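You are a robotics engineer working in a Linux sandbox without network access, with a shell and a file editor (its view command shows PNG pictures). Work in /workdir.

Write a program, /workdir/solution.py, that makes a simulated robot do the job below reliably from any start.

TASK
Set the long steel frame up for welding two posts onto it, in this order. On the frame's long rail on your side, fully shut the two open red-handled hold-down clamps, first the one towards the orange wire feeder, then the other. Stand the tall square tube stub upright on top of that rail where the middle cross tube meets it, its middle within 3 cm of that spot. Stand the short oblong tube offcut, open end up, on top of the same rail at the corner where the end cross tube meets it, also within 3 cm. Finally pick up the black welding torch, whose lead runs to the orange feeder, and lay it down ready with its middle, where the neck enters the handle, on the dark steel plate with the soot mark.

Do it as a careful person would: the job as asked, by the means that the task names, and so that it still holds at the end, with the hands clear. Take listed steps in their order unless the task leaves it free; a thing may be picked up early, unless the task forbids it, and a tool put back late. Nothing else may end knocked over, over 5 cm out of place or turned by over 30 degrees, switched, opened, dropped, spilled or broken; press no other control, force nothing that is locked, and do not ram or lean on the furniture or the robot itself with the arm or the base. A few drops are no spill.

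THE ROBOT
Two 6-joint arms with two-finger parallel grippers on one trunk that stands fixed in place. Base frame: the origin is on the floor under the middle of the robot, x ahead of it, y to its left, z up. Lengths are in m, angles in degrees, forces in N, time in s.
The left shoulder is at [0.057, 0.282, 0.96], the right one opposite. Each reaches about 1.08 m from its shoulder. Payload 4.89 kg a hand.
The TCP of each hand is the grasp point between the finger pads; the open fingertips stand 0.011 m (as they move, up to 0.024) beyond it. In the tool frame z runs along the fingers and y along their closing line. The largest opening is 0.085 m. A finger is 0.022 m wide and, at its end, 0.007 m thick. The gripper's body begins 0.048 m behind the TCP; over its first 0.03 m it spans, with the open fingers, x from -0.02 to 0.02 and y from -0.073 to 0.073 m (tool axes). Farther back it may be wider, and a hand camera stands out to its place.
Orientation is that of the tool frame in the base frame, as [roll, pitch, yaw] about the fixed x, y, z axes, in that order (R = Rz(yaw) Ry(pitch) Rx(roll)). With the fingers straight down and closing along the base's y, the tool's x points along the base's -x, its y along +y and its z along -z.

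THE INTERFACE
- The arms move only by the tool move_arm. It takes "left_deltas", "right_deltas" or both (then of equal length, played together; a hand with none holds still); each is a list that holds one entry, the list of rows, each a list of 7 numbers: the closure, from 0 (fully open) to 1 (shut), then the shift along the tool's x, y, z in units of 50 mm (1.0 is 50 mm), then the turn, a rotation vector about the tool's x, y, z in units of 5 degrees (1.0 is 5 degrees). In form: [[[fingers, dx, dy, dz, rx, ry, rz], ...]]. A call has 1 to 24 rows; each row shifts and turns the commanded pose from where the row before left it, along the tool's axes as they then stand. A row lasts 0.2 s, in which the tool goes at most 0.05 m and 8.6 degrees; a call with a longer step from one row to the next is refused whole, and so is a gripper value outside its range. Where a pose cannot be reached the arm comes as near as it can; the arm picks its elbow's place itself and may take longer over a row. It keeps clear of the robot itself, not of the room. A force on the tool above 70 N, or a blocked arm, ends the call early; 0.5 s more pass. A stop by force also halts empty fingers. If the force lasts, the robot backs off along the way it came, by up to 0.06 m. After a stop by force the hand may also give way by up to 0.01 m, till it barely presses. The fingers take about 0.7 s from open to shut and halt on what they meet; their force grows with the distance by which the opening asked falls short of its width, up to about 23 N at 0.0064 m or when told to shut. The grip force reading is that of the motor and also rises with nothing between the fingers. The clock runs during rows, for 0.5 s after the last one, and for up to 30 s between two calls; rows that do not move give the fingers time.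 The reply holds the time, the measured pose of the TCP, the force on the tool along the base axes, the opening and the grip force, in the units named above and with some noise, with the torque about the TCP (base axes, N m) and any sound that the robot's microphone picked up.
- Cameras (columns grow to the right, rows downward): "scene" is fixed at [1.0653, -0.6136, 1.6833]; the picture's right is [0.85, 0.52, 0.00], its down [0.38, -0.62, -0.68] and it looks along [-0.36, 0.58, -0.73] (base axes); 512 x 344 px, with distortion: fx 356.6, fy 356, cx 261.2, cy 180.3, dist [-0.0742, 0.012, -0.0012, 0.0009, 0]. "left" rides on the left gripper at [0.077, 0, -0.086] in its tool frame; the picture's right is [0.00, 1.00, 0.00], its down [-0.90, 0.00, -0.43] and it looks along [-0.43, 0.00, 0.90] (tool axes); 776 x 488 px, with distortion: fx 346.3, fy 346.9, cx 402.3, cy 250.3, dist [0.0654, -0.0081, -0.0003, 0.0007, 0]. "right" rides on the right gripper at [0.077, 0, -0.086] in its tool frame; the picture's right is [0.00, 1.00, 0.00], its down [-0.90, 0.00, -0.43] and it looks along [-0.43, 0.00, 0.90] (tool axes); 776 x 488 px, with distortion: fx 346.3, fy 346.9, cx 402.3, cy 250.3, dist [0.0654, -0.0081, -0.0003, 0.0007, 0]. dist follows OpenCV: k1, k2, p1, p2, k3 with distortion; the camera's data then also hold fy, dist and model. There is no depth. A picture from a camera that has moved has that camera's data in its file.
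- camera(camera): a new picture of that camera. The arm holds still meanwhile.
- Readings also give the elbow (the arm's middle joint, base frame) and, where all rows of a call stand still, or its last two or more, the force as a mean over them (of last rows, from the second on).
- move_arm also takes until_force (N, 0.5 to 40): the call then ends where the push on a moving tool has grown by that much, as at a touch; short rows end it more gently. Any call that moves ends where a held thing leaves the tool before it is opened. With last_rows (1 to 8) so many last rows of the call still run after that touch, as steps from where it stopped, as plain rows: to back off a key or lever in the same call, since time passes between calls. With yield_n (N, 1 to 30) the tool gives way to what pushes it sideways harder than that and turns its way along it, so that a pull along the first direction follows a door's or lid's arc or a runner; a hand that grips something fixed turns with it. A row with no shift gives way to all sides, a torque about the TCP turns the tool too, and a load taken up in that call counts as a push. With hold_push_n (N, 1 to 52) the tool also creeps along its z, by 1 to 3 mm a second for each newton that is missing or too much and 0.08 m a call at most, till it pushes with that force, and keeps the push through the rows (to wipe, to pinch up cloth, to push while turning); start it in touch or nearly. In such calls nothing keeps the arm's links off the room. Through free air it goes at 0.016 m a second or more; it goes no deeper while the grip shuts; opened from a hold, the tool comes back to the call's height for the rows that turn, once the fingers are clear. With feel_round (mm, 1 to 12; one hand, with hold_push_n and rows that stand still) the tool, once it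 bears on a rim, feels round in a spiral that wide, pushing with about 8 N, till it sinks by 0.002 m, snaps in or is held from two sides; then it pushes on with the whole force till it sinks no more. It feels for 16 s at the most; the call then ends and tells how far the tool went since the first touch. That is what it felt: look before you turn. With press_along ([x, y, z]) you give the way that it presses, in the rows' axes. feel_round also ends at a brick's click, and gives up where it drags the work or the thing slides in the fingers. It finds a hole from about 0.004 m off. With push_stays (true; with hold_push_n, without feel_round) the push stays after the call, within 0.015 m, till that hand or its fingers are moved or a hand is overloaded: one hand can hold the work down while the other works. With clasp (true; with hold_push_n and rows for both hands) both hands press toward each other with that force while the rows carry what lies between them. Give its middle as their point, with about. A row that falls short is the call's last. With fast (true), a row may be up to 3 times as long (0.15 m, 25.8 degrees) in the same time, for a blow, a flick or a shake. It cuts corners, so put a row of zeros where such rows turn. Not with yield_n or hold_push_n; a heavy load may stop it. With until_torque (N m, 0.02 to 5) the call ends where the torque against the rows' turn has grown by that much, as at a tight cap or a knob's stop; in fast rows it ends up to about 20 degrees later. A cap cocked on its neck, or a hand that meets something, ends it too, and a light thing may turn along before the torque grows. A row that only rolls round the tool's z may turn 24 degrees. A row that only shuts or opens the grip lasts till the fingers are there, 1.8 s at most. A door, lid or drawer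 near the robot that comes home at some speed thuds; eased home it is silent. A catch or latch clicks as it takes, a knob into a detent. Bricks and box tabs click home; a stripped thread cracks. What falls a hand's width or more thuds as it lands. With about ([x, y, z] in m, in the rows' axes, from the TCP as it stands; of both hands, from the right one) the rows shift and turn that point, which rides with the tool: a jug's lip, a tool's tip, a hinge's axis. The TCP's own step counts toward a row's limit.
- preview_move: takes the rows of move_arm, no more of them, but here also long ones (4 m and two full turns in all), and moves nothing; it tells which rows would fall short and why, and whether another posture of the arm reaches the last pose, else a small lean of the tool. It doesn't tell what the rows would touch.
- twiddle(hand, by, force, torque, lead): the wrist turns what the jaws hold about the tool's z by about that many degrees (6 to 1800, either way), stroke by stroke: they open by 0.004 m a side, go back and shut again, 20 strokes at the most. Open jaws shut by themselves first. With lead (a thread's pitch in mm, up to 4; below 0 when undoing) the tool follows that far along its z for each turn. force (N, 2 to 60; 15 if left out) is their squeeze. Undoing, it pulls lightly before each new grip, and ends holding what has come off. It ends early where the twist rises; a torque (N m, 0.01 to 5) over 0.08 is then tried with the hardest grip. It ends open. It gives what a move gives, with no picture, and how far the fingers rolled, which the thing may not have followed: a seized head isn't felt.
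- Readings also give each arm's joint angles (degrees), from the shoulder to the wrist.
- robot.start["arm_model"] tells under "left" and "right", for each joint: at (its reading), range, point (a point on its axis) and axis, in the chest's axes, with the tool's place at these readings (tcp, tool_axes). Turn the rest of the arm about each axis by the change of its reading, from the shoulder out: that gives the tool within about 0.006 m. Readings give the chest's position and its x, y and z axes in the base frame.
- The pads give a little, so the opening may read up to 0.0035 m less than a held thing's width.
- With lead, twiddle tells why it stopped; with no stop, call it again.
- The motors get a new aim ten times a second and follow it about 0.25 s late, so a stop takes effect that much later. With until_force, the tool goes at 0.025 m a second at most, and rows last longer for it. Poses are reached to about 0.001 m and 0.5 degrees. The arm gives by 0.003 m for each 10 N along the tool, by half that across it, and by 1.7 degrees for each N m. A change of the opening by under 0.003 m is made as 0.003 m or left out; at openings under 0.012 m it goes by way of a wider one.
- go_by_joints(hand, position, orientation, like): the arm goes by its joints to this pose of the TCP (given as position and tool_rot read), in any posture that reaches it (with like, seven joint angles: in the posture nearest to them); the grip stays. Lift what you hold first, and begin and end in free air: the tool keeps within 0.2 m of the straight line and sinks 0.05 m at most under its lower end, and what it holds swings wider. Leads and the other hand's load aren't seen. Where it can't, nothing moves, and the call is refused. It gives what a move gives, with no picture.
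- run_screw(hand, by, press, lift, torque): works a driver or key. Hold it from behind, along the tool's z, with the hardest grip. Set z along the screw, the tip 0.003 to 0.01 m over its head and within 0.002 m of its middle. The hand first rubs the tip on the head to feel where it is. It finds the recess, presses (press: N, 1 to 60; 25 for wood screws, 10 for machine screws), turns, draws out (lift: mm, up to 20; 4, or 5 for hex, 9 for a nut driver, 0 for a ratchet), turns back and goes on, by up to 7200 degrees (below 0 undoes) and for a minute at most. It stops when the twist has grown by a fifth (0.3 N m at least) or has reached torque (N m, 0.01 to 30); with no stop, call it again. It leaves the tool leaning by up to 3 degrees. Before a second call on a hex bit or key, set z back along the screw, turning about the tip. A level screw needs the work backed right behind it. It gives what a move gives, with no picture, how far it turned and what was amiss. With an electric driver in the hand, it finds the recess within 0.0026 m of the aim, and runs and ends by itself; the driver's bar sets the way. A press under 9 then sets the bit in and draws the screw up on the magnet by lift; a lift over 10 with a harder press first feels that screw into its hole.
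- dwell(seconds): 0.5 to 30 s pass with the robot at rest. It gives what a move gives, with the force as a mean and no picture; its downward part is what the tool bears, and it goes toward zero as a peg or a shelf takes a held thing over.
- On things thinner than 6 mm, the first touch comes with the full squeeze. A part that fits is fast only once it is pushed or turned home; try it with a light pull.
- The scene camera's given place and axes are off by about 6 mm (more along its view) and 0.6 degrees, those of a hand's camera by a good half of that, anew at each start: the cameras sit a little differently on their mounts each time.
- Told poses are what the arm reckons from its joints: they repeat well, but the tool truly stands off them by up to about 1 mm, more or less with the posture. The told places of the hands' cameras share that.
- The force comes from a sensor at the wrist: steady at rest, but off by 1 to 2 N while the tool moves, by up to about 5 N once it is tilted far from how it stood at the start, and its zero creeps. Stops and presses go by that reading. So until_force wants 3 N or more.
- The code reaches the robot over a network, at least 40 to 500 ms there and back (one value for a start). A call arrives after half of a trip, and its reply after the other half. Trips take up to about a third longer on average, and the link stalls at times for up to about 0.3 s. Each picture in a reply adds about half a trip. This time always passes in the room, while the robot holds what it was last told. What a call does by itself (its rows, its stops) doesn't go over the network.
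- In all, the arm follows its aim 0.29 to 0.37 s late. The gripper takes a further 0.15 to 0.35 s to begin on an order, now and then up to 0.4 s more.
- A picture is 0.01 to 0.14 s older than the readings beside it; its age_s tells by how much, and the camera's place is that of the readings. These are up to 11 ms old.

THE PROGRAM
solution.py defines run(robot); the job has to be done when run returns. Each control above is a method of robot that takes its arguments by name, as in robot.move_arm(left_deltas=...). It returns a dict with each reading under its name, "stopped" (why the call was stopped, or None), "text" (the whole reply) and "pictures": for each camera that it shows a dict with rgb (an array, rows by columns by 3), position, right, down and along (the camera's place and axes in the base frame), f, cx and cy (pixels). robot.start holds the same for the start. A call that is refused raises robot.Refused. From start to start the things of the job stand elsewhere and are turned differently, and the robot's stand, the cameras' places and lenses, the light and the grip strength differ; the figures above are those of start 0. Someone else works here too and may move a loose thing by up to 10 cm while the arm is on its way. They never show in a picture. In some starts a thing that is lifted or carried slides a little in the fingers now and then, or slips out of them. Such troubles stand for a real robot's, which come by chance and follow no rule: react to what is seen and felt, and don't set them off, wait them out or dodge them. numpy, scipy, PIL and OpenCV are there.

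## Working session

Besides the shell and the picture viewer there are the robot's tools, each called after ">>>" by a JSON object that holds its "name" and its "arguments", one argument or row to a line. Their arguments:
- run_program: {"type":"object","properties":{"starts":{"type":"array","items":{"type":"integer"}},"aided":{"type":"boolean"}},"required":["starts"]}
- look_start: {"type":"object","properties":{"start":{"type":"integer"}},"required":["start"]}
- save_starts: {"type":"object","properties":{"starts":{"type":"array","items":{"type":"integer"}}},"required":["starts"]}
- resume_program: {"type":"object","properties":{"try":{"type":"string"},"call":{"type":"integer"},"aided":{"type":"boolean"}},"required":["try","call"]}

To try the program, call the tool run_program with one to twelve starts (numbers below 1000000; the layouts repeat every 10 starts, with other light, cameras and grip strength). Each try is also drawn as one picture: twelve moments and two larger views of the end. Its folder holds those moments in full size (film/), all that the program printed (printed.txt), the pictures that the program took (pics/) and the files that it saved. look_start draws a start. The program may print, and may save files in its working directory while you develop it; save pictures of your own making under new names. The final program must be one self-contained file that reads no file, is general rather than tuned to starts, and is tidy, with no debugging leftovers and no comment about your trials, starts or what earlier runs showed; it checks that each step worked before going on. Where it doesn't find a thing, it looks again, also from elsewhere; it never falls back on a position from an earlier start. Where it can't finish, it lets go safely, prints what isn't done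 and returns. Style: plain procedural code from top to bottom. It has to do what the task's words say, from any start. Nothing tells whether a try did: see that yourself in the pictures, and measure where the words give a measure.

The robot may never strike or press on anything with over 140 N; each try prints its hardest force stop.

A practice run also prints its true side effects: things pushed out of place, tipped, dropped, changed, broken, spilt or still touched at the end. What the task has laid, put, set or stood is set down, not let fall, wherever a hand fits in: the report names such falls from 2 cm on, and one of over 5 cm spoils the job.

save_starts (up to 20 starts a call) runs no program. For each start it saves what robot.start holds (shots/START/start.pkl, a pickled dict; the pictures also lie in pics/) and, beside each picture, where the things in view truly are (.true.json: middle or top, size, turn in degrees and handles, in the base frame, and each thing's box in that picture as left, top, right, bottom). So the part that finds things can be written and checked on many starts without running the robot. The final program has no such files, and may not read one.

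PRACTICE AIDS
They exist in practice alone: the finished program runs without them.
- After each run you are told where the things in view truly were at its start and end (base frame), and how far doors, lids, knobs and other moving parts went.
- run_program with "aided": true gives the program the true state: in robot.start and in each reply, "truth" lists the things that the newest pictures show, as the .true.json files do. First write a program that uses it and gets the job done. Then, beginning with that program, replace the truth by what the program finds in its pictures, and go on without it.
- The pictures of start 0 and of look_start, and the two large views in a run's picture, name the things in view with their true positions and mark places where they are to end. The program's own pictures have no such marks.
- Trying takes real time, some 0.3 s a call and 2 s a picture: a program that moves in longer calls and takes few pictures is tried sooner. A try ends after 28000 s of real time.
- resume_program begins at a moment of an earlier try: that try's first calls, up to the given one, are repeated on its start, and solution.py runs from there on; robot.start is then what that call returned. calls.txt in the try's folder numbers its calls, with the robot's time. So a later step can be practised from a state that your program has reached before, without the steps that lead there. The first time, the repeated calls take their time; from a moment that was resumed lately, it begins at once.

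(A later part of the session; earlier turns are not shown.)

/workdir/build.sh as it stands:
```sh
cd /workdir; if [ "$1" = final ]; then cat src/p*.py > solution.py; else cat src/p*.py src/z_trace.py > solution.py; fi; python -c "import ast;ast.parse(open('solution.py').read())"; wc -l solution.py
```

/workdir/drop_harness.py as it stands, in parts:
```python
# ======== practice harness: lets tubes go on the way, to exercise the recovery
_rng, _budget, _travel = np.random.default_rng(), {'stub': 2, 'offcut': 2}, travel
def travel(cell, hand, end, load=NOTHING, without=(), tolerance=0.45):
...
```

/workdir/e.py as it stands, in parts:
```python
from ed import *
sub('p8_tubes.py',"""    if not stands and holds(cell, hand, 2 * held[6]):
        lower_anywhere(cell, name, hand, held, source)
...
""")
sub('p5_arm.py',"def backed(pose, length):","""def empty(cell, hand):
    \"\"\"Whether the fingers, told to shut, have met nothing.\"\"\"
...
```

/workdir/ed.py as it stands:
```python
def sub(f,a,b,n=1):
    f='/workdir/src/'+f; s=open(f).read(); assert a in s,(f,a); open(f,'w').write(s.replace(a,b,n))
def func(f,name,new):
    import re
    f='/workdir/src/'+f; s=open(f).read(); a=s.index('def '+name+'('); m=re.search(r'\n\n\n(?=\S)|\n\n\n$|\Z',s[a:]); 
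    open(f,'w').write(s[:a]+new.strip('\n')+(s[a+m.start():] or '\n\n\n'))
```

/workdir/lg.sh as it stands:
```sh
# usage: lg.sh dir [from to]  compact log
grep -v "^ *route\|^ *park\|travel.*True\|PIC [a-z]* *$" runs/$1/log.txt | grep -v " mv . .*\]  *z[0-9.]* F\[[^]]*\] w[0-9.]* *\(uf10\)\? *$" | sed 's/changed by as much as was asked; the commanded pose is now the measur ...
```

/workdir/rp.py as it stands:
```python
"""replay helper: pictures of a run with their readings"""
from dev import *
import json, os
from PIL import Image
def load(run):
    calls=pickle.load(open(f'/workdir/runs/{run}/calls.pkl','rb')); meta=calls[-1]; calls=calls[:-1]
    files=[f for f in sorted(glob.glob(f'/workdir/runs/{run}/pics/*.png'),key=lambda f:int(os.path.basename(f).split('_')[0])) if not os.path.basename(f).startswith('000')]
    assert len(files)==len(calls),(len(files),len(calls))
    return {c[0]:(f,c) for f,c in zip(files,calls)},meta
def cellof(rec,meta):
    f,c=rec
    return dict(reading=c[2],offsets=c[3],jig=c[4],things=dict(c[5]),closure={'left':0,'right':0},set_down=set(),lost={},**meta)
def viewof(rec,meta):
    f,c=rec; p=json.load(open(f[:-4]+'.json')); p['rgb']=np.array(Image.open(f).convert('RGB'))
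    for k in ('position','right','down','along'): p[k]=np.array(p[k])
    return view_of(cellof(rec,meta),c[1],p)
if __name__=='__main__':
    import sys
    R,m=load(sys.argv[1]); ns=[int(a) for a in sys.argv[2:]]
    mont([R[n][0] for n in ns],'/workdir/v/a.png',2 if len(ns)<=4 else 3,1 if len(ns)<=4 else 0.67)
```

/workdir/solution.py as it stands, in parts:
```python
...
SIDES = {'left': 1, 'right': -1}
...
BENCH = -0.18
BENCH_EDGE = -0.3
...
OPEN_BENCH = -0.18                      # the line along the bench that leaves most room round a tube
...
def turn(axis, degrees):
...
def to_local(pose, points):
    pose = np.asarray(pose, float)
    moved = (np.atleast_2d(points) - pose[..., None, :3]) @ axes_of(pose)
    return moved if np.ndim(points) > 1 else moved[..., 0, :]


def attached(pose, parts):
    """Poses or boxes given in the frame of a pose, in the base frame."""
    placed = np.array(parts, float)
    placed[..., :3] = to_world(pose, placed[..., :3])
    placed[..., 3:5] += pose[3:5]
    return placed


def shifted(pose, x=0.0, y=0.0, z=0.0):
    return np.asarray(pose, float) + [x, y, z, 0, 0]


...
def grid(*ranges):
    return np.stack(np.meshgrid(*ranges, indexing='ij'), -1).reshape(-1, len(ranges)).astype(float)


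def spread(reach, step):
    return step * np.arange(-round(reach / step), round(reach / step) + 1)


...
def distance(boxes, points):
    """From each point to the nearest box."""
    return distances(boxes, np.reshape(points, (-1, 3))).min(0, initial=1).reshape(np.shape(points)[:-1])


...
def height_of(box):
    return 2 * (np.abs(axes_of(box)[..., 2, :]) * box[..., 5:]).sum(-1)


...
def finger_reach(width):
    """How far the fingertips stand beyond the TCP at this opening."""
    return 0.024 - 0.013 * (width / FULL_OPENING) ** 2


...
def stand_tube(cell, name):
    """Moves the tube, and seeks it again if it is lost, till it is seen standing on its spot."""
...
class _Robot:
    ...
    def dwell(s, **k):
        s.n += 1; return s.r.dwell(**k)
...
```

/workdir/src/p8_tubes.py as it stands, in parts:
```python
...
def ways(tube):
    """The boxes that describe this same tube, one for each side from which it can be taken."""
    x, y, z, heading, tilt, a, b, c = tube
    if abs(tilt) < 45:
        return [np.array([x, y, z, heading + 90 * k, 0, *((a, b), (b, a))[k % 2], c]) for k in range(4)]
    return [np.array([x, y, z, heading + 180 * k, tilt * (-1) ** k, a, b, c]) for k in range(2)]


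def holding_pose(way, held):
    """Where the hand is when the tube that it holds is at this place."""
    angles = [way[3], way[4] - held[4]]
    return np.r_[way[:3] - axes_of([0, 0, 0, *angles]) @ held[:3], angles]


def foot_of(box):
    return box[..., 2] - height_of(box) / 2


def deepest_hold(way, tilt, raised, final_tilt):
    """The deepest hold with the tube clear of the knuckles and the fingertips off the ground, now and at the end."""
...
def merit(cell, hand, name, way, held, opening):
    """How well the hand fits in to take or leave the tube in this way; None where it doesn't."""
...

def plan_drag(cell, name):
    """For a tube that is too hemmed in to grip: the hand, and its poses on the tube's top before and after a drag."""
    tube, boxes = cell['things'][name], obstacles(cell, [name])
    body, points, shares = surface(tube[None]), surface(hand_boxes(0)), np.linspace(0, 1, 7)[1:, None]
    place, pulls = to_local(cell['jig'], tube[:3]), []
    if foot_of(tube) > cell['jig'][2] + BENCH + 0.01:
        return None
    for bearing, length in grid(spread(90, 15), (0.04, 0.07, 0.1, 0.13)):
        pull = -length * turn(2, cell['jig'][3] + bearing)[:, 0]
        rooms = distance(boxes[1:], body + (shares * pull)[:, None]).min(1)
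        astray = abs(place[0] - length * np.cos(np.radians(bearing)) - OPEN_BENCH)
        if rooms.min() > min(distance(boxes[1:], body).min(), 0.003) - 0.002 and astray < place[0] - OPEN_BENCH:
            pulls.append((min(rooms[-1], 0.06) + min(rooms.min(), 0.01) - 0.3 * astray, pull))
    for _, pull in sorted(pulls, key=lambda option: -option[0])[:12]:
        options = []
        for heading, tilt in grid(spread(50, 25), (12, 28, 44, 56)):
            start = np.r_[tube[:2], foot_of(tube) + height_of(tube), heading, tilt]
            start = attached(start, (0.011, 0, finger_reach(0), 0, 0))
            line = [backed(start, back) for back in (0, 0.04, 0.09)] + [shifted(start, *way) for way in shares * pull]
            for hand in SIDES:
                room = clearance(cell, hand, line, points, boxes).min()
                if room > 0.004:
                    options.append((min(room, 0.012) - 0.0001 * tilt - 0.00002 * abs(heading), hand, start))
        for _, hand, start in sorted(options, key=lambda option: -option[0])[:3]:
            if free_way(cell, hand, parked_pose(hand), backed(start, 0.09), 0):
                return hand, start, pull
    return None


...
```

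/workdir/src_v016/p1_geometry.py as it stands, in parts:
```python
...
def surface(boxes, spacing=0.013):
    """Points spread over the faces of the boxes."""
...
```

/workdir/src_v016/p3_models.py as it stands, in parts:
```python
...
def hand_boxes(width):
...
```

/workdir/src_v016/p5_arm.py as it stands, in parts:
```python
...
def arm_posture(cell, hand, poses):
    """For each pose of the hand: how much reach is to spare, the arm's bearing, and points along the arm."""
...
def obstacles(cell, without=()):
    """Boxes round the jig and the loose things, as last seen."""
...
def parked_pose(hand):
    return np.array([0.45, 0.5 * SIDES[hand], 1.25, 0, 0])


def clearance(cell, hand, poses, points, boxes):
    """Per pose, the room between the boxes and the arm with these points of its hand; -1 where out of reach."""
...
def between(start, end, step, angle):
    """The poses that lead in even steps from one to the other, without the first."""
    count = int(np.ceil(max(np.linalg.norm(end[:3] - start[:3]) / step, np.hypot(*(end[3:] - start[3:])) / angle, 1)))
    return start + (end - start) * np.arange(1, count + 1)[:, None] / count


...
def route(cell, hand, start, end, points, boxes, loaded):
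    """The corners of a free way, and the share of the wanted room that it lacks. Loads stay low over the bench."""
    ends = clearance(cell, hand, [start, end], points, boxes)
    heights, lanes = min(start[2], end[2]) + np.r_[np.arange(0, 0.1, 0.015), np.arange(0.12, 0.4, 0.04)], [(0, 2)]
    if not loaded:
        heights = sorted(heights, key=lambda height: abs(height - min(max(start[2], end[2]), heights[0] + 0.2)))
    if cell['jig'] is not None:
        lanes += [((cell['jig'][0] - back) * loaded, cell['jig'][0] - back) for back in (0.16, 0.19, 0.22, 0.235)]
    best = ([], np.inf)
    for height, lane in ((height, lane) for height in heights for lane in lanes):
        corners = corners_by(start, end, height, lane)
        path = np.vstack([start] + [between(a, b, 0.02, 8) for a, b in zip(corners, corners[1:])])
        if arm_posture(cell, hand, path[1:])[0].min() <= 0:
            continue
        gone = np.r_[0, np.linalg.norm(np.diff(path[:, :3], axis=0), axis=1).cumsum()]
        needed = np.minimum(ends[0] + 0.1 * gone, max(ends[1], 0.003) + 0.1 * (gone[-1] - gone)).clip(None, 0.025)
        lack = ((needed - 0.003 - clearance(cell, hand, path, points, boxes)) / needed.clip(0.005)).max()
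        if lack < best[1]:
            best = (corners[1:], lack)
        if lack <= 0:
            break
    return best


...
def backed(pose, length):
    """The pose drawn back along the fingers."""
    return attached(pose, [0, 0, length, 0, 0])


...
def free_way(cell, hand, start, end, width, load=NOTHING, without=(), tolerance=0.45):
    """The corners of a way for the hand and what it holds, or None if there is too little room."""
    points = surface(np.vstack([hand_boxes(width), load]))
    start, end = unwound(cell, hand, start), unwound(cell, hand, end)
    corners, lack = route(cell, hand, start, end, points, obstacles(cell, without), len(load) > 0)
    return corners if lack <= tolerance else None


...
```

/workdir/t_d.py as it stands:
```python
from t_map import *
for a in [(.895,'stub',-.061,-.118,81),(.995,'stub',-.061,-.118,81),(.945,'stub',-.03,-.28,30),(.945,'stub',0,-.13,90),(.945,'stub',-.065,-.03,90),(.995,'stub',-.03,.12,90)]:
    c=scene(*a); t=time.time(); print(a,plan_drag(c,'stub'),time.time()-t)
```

View /workdir/v/a.png

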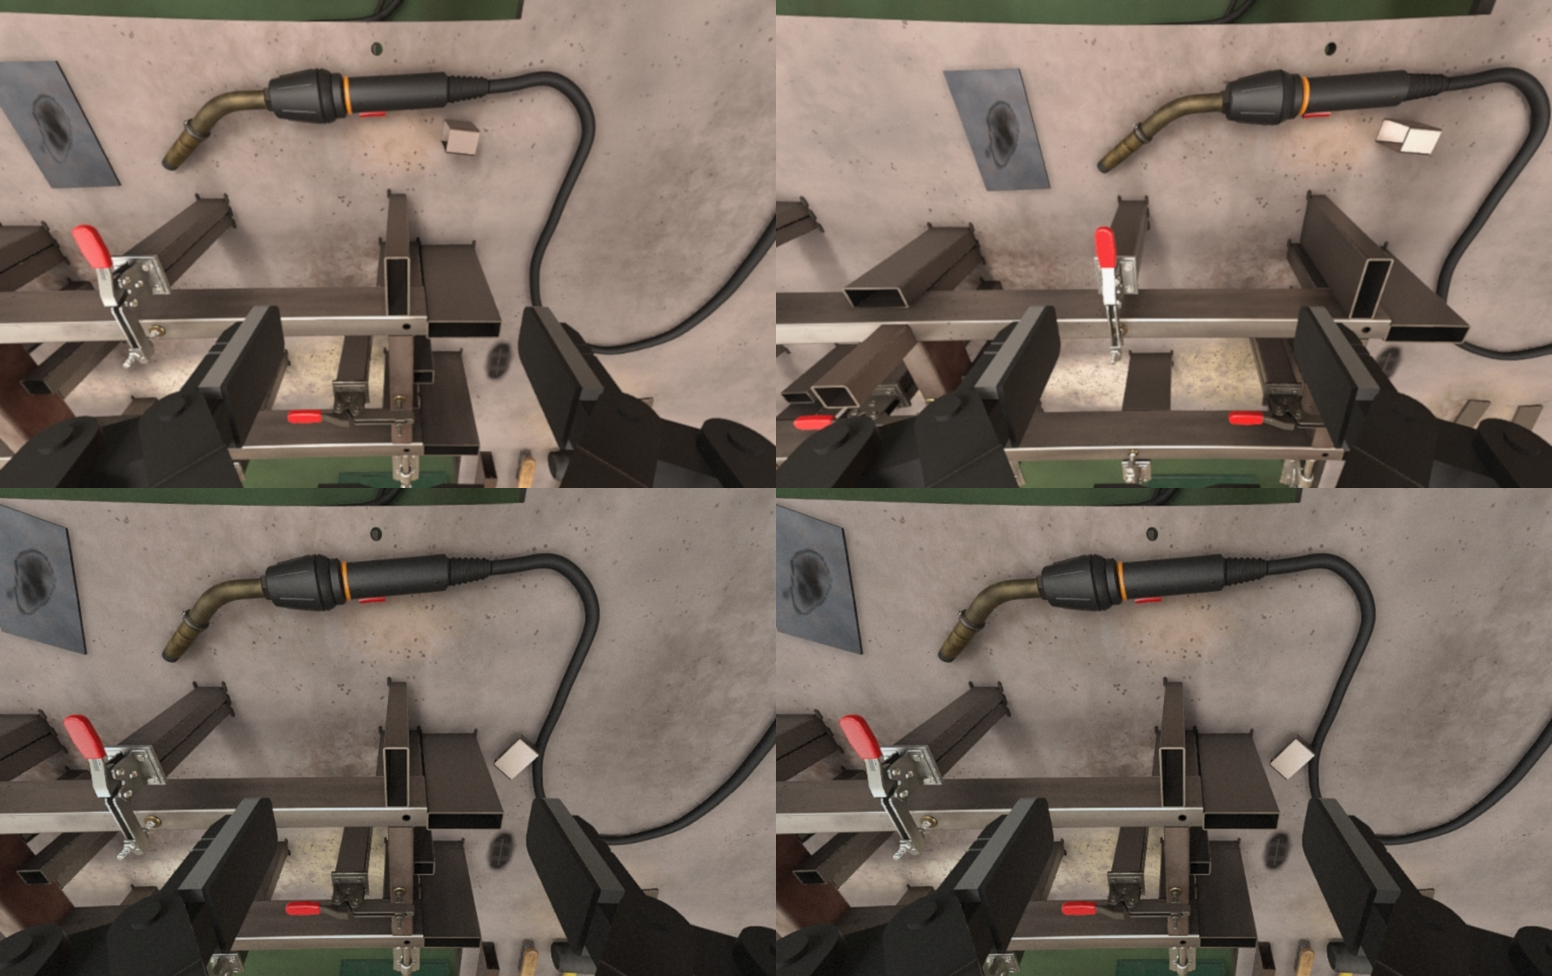

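```bash
cd /workdir; cat > t_75.py <<'E'
from rp import *
import time
R,m=load('020_start75'); k=max(R); cell=cellof(R[k],m); jig=cell['jig']; print(jig,cell['things'])
tube=np.array([.819,.546,.791,84,-90,.03,.015,.0175]); cell['things']['offcut']=tube
for way in ways(tube):
    for tilt in np.arange(-44,61,8):
        for ft in (0,way[4]):
            held=deepest_hold(way,tilt,0,ft) if -46<tilt+ft-way[4]<78 else None
            if held is None: continue
            pose=holding_pose(way,held); line=np.array([backed(pose,l) for l in (0,.04,.09)])
            print(way[3:5],tilt,ft,merit(cell,'left','offcut',way,held,.05),arm_posture(cell,'left',line)[0],clearance(cell,'left',line,surface(hand_boxes(.05)),obstacles(cell,['offcut'])[1:]))
E
python t_75.py
```

```text
[ 0.9965 -0.0496  0.9407 -0.4859  0.    ] {'torch': array([  0.7737,   0.3142,   0.7622, -87.5625,   0.    ]), 'plate': array([0.8167, 0.0312, 0.7627, 2.5141, 0.    , 0.075 , 0.045 , 0.002 ]), 'stub': array([  0.9973,  -0.0517,   0.9807, 359.5141,   0.    ,   0.015 ,   0.015 ,   0.04  ])}
[ 84. -90.] -44 0 None [0.0667 0.0493 0.0253] [-0.0404 -0.0416 -0.0559]
[ 84. -90.] -44 -90.0 None [0.0707 0.0538 0.0303] [-0.0392 -0.0414 -0.0522]
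[ 84. -90.] -36 0 None [0.0836 0.0683 0.0465] [-0.036  -0.0459 -0.0426]
[ 84. -90.] -36 -90.0 None [0.0872 0.0723 0.0511] [-0.0331 -0.0439 -0.0443]
[ 84. -90.] -28 0 None [0.0987 0.0852 0.0657] [-0.02   -0.0233 -0.0175]
[ 84. -90.] -28 -90.0 None [0.1023 0.0895 0.0706] [-0.0174 -0.0232 -0.0196]
[ 84. -90.] -20 0 None [0.1132 0.1017 0.0846] [0.0015 0.004  0.0134]
[ 84. -90.] -20 -90.0 None [0.1162 0.1054 0.089 ] [0.0012 0.0026 0.0108]
[ 84. -90.] -12 -90.0 None [0.1293 0.1206 0.1066] [0.0009 0.0179 0.0265]
[ 84. -90.] -4 -90.0 None [0.1406 0.1338 0.1221] [0.0009 0.0152 0.0473]
[ 84. -90.] 4 -90.0 None [0.1506 0.1456 0.1359] [0.0009 0.0128 0.0349]
[ 84. -90.] 12 -90.0 None [0.1592 0.1557 0.1479] [0.001  0.0106 0.0242]
[ 84. -90.] 20 -90.0 None [0.1661 0.1639 0.1576] [-0.0002  0.0099  0.0239]
[ 84. -90.] 28 -90.0 None [0.1713 0.1703 0.1655] [-0.0026  0.0068  0.0239]
[ 84. -90.] 36 -90.0 None [0.1746 0.1747 0.1711] [-0.0042  0.0034  0.0251]
[ 84. -90.] 44 -90.0 None [0.1758 0.1768 0.1741] [-0.0066 -0.0052  0.0187]
[ 84. -90.] 52 -90.0 None [0.1744 0.1765 0.1748] [-0.0123 -0.0204 -0.0096]
[ 84. -90.] 60 -90.0 None [0.1703 0.1735 0.1729] [-0.0126 -0.0217 -0.0261]
[264.  90.] -44 90.0 None [0.1758 0.1768 0.1741] [-0.0066 -0.0001  0.0269]
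[264.  90.] -36 90.0 None [0.1746 0.1747 0.1711] [-0.0039  0.0034  0.0251]
[264.  90.] -28 90.0 None [0.1713 0.1703 0.1655] [-0.0026  0.0068  0.0239]
[264.  90.] -20 90.0 None [0.1661 0.1639 0.1576] [-0.0002  0.0099  0.0239]
[264.  90.] -12 90.0 None [0.1592 0.1557 0.1479] [0.001  0.0106 0.0242]
[264.  90.] -4 90.0 None [0.1506 0.1456 0.1359] [0.0009 0.0128 0.0349]
[264.  90.] 4 90.0 None [0.1406 0.1338 0.1221] [0.0009 0.0152 0.0473]
[264.  90.] 12 90.0 None [0.1293 0.1206 0.1066] [0.0009 0.0179 0.0265]
[264.  90.] 20 90.0 None [0.1162 0.1054 0.089 ] [0.0012 0.0026 0.0108]
[264.  90.] 28 90.0 None [0.1023 0.0895 0.0706] [-0.0174 -0.0232 -0.0196]
[264.  90.] 36 90.0 None [0.0872 0.0723 0.0511] [-0.0331 -0.0439 -0.0443]
[264.  90.] 44 90.0 None [0.0707 0.0538 0.0303] [-0.0392 -0.0414 -0.0522]
[264.  90.] 52 0 None [0.0482 0.0291 0.0031] [-0.0428 -0.0586 -0.0808]
[264.  90.] 52 90.0 None [0.0537 0.035  0.0095] [-0.0383 -0.0537 -0.0751]
[264.  90.] 60 0 None [ 0.0292  0.0086 -0.019 ] [-0.0582 -0.0768 -1.    ]
[264.  90.] 60 90.0 None [ 0.0351  0.0149 -0.0122] [-0.0529 -0.0711 -1.    ]
```

```bash
cd /workdir; python - <<'E'
from ed import *
func('p8_tubes.py','plan_drag','''
def freeing_pulls(cell, tube, boxes):
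    """Unhindered shifts along the bench that would leave more room round the tube, the best first."""
    pulls = np.array([length * turn(2, bearing)[:, 0]
                      for bearing, length in grid(np.arange(0, 360, 15), (0, 0.04, 0.07, 0.1, 0.13))])
    body, shares = surface(tube[None]), np.linspace(0.15, 1, 6)[:, None, None]
    rooms = np.array([distance(boxes, body + shares * pull).min(1) for pull in pulls])
    x, y, _ = to_local(cell['jig'], tube[:3] + pulls).T
    ease = rooms[:, -1].clip(None, 0.06) - 0.3 * np.abs(x - OPEN_BENCH) - 0.2 * (np.abs(y) - 0.45).clip(0)
    useful = (ease > ease[0] + 0.008) & (rooms.min(1) > min(rooms[0, 0], 0.003) - 0.002) & (x > BENCH_EDGE + 0.06)
    return pulls[useful][np.argsort(-(ease + rooms.min(1).clip(None, 0.01))[useful])]


def plan_drag(cell, name):
    """For a tube on the bench that is too hemmed in to grip: a hand, its pose on the tube's top, and the pull."""
    tube, boxes, points = cell['things'][name], obstacles(cell, [name]), surface(hand_boxes(0))
    if foot_of(tube) > cell['jig'][2] + BENCH + 0.01:
        return None
    for pull in freeing_pulls(cell, tube, boxes[1:])[:12]:
        options = []
        for heading, tilt in grid(spread(50, 25), (12, 28, 44, 56)):
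            start = np.r_[tube[:2], foot_of(tube) + height_of(tube), heading, tilt]
            start = attached(start, (0.011, 0, finger_reach(0), 0, 0))
            line = [backed(start, back) for back in (0.09, 0.04, 0)]
            line += list(between(start, shifted(start, *pull), 0.02, 8))
            for hand in SIDES:
                room = clearance(cell, hand, line, points, boxes).min()
                if room > 0.004:
                    options.append((min(room, 0.012) - 0.0001 * tilt - 0.00002 * abs(heading), hand, start))
        for _, hand, start in sorted(options, key=lambda option: -option[0])[:3]:
            if free_way(cell, hand, parked_pose(hand), backed(start, 0.09), 0):
                return hand, start, pull
    return None
''')
sub('p5_arm.py','''    """The corners of a free way, and the share of the wanted room that it lacks. Loads stay low over the bench."""''','''    """The corners of a free way, and the share of the wanted room that it lacks.

    Loads stay low over the bench and away from its edge."""''')
sub('p5_arm.py','''    best = ([], np.inf)
    for height, lane in ((height, lane) for height in heights for lane in lanes):
''','''    options, best = [(height, lane) for height in heights for lane in lanes], ([], np.inf)
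    if loaded:
        options.sort(key=lambda option: option[0] + 1.5 * max(cell['jig'][0] - 0.19 - option[1][1], 0))
    for height, lane in options:
''')
E
python t_d.py; cat >> t_75.py <<'E'
t=time.time(); print('DRAG',plan_drag(cell,'offcut'),time.time()-t)
E
python t_75.py | tail -1; sed -i "s/{'stub': 2, 'offcut': 2}/{'stub': 1, 'offcut': 1}/" drop_harness.py; sh build.sh; cat drop_harness.py >> solution.py; grep -n "def route" -A32 solution.py
```

```text
(0.895, 'stub', -0.061, -0.118, 81) ('left', array([ 0.8324, -0.168 ,  0.8164,  0.    , 28.    ]), array([-0.1126,  0.065 ,  0.    ])) 1.425574541091919
(0.995, 'stub', -0.061, -0.118, 81) ('right', array([ 0.9324, -0.168 ,  0.8164,  0.    , 28.    ]), array([-0.1126,  0.065 ,  0.    ])) 1.0401005744934082
(0.945, 'stub', -0.03, -0.28, 30) ('right', array([ 0.9025, -0.3358,  0.8125, 25.    , 56.    ]), array([-0.1126, -0.065 ,  0.    ])) 1.0209476947784424
(0.945, 'stub', 0, -0.13, 90) ('right', array([ 0.9313, -0.18  ,  0.8125,  0.    , 56.    ]), array([-0.1256,  0.0336,  0.    ])) 1.334176778793335
(0.945, 'stub', -0.065, -0.03, 90) ('left', array([ 0.8663, -0.08  ,  0.8125,  0.    , 56.    ]), array([-0.1126,  0.065 ,  0.    ])) 1.4937200546264648
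(0.995, 'stub', -0.03, 0.12, 90) ('left', array([ 0.9562,  0.07  ,  0.8149,  0.    , 44.    ]), array([-0.1256, -0.0336,  0.    ])) 1.537224531173706
DRAG ('left', array([ 0.8176,  0.5453,  0.8474, 25.    , 28.    ]), array([ 0.0336, -0.1256,  0.    ])) 1.0199880599975586
1393 solution.py
617:def route(cell, hand, start, end, points, boxes, loaded):
618-    """The corners of a free way, and the share of the wanted room that it lacks.
619-
620-    Loads stay low over the bench and away from its edge."""
621-    ends = clearance(cell, hand, [start, end], points, boxes)
622-    heights, lanes = min(start[2], end[2]) + np.r_[np.arange(0, 0.1, 0.015), np.arange(0.12, 0.4, 0.04)], [(0, 2)]
623-    if not loaded:
624-        heights = sorted(heights, key=lambda height: abs(height - min(max(start[2], end[2]), heights[0] + 0.2)))
625-    if cell['jig'] is not None:
626-        lanes += [((cell['jig'][0] - back) * loaded, cell['jig'][0] - back) for back in (0.16, 0.19, 0.22, 0.235)]
627-    options, best = [(height, lane) for height in heights for lane in lanes], ([], np.inf)
628-    if loaded:
629-        options.sort(key=lambda option: option[0] + 1.5 * max(cell['jig'][0] - 0.19 - option[1][1], 0))
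630-    for height, lane in options:
631-        corners = corners_by(start, end, height, lane)
632-        path = np.vstack([start] + [between(a, b, 0.02, 8) for a, b in zip(corners, corners[1:])])
633-        if arm_posture(cell, hand, path[1:])[0].min() <= 0:
634-            continue
635-        gone = np.r_[0, np.linalg.norm(np.diff(path[:, :3], axis=0), axis=1).cumsum()]
636-        needed = np.minimum(ends[0] + 0.1 * gone, max(ends[1], 0.003) + 0.1 * (gone[-1] - gone)).clip(None, 0.025)
637-        lack = ((needed - 0.003 - clearance(cell, hand, path, points, boxes)) / needed.clip(0.005)).max()
638-        if lack < best[1]:
639-            best = (corners[1:], lack)
640-        if lack <= 0:
641-            break
642-    return best
643-
644-
645-# ---------------------------------------------------------------- moving and looking
646-
647-def hand_axes(reading, hand):
648-    roll, pitch, yaw = reading[hand + '_tool_rot']
649-    return turn(2, yaw) @ turn(1, pitch) @ turn(0, roll) @ FLIP
```

```bash
cd /workdir; cat > mkres.py <<'E'
import pickle, sys, numpy as np
c=pickle.load(open('runs/%s/calls.pkl'%sys.argv[1],'rb')); meta=c[-1]; last=c[-2]; name=sys.argv[2]
A=lambda v: 'np.array(%r)'%np.asarray(v).tolist()
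src='''
def _read_start(robot):
    return dict(robot=robot, reading=robot.dwell(seconds=0.5), jig=%s, things={%s}, lost={}, set_down=set(),
        bases={%s}, mounts={%s}, offsets={%s}, closure={'left': 0.0, 'right': 0.0})
def do_job(cell):
    return [] if stand_tube(cell, %r) else ['tube']
'''%(A(last[4]),','.join('%r:%s'%(k,A(v)) for k,v in last[5].items() if k!=name),','.join('%r:%s'%(h,A(v)) for h,v in meta['bases'].items()),','.join('%r:(%s,%s)'%(h,A(v[0]),A(v[1])) for h,v in meta['mounts'].items()),','.join('%r:%s'%(h,A(v)) for h,v in last[3].items()),name)
open('solution.py','a').write(src)
E
sh build.sh; python mkres.py 020_start75 offcut; grep -n "DROP offcut" -A22 runs/020_start75/log.txt | grep "PIC\|DROP" | cut -c1-80
```

```text
1393 solution.py
451:      DROP offcut at 49/71 [-0.194 0.515 -0.044]
464-   #217 PIC left 
468-   #219 PIC left 
472-   #221 PIC left 
```

>>> {"name": "resume_program", "arguments": {
  "try": "020_start75",
  "call": 247,
  "aided": true
}}

```text
start 75: the program ran to its end; ended at 955 s after 57 calls; force stops 0; side effects: none; picture: runs/021_start75/film.png
truly, at the start (base frame, m): plain rail near clamp middle [0.907, 0.197, 0.984], turned to 62.0 degrees (shut 0.0, open 62.0); plain rail far clamp middle [0.911, -0.284, 0.984], turned to 62.0 degrees (shut 0.0, open 62.0); square tube stub middle [0.832, -0.284, 0.8], turned -71.0 degrees; part-welded steel frame middle [1.099, -0.256, 0.91], turned 180.0 degrees; tube offcut middle [0.759, -0.165, 0.777], turned -131.0 degrees; black welding torch middle [0.807, 0.364, 0.773], turned 44.0 degrees; wide test plate middle [0.815, 0.031, 0.762], turned -177.0 degrees; plain rail near clamp bar middle [0.937, 0.197, 0.996], turned to 90.0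 degrees (shut 0.0, open 90.0)
truly, at the end (base frame, m): plain rail near clamp middle [0.887, 0.197, 0.962], turned to -0.0 degrees (shut 0.0, open 62.0); plain rail far clamp middle [0.891, -0.284, 0.962], turned to -0.0 degrees (shut 0.0, open 62.0); square tube stub middle [0.996, -0.05, 0.98], turned 179.0 degrees; part-welded steel frame middle [1.099, -0.256, 0.91], turned 180.0 degrees; tube offcut middle [1.001, 0.467, 0.957], turned 90.0 degrees; black welding torch middle [0.807, 0.364, 0.773], turned 44.0 degrees; wide test plate middle [0.815, 0.031, 0.762], turned -177.0 degrees; orange wire feeder volts dial middle [0.468, 0.742, 0.94], turned to -0.0 degrees (shut -50.0, open 55.0); orange wire feeder trigger mode switch middle [0.468, 0.74, 0.872], turned to -35.0 degrees (shut -35.0, open 35.0)
truly, parts that move: plain rail near clamp turns from 0 (shut) to 62 (open) degrees: 62 at the start, -0 to 62 on the way, -0 at the end; plain rail far clamp turns from 0 (shut) to 62 (open) degrees: 62 at the start, -0 to 62 on the way, -0 at the end; plain rail near clamp bar turns from 0 (shut) to 90 (open) degrees: 90 at the start, 0 to 90 on the way, 0 at the end; plain rail far clamp bar turns from 0 (shut) to 90 (open) degrees: 90 at the start, 0 to 90 on the way, 0 at the end; orange wire feeder volts dial turns from -50 (shut) to 55 (open) degrees: -0 at the start, -0 to -0 on the way, -0 at the end; orange wire feeder trigger mode switch turns from -35 (shut) to 35 (open) degrees: -35 at the start, -35 to -35 on the way, -35 at the end; end tube clamp turns from 0 (shut) to 62 (open) degrees: -0 at the start, -0 to -0 on the way, -0 at the end; end tube clamp bar turns from 0 (shut) to 90 (open) degrees: 0 at the start, 0 to 0 on the way, 0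 at the end
All steps are done.
```

```bash
cd /workdir; grep -v "^ *route\|^ *park\|travel.*True\|PIC [a-z]* *$\|search" runs/021_start75/log.txt | sed 's/changed by as much as was asked; the commanded pose is now the measured one//; s/ 0.030 0.015 0.018//g; s/ 0.000/ 0/g; s/ -0.000/ 0/g; s/0\.\([0-9]\)/.\1/g' | awk '/drag_tube/{d=1} /survey/{d=0} d||!/ mv |PIC|seen_in/' | cut -c1-230
```

```text
 stand_tube offcut -> True 151s
  survey (offcut) -> True 31s{torch:[.774 .314 .762 -88 0] plate:[.817 .031 .763 2 0 .075 .045 .002] stub:[.998 -.052 .981 360 0 .015 .015 .040] offcut:[.819 .546 .791 84 90]}
  plan_tube offcut -> None 64s
  plan_drag offcut -> (left [.817 .546 .847 25 28] [.034 -.126 0])
  drag_tube offcut left [.817 .546 .847 25 28] [.034 -.126 0] -> None
     #15 mv r t800 [.450 -.498 1.250] z1.2503 F[.9, .2, -.5] w.0853   
   #16 mv l t802 [.450 .500 1.250] z1.2503 F[-.2, .4, -.1] w.0000   
    #17 mv l t806 [.779 .529 .927] z.9270 F[-1.3, .7, .0] w.0000   
   #18 mv l t811 [.814 .545 .854] z.8543 F[-1.3, .4, -.1] w.0000 uf10  
   #19 mv l t813 [.814 .545 .847] z.8467 F[-1.4, .4, 1.2] w.0000 uf4 STOP the commanded pose now lies on the row's line, as far along as the tool got 
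   #20 mv l t819 [.841 .444 .847] z.8467 F[-2.0, 1.3, 3.3] w.0000 uf25  
   #21 mv l t821 [.848 .420 .847] z.8467 F[-1.5, 2.2, 5.0] w.0000 uf25  
   #22 mv l t823 [.809 .402 .924] z.9240 F[-.6, .3, -.8] w.0000   
  survey (offcut) -> True 30s{torch:[.774 .314 .762 -88 0] plate:[.817 .031 .763 3 0 .075 .045 .002] stub:[.998 -.052 .981 360 0 .015 .015 .040] offcut:[.851 .423 .791 82 90]}
  plan_tube offcut -> (left [.851 .423 .791 262 -90] [.000 0 -.020 0 -70] .070) 4s
  move_tube -> None 20s
   pick_tube offcut left [.851 .423 .791 262 -90] [.000 0 -.020 0 -70] .070 -> [.848 .424 .791 261 -90] 4s
   set_tube_down offcut left [.003 0 -.025 0 -70] -> True 13s
```

```bash
cd /workdir; sh build.sh; cat drop_harness.py >> solution.py
```

```text
1393 solution.py
```

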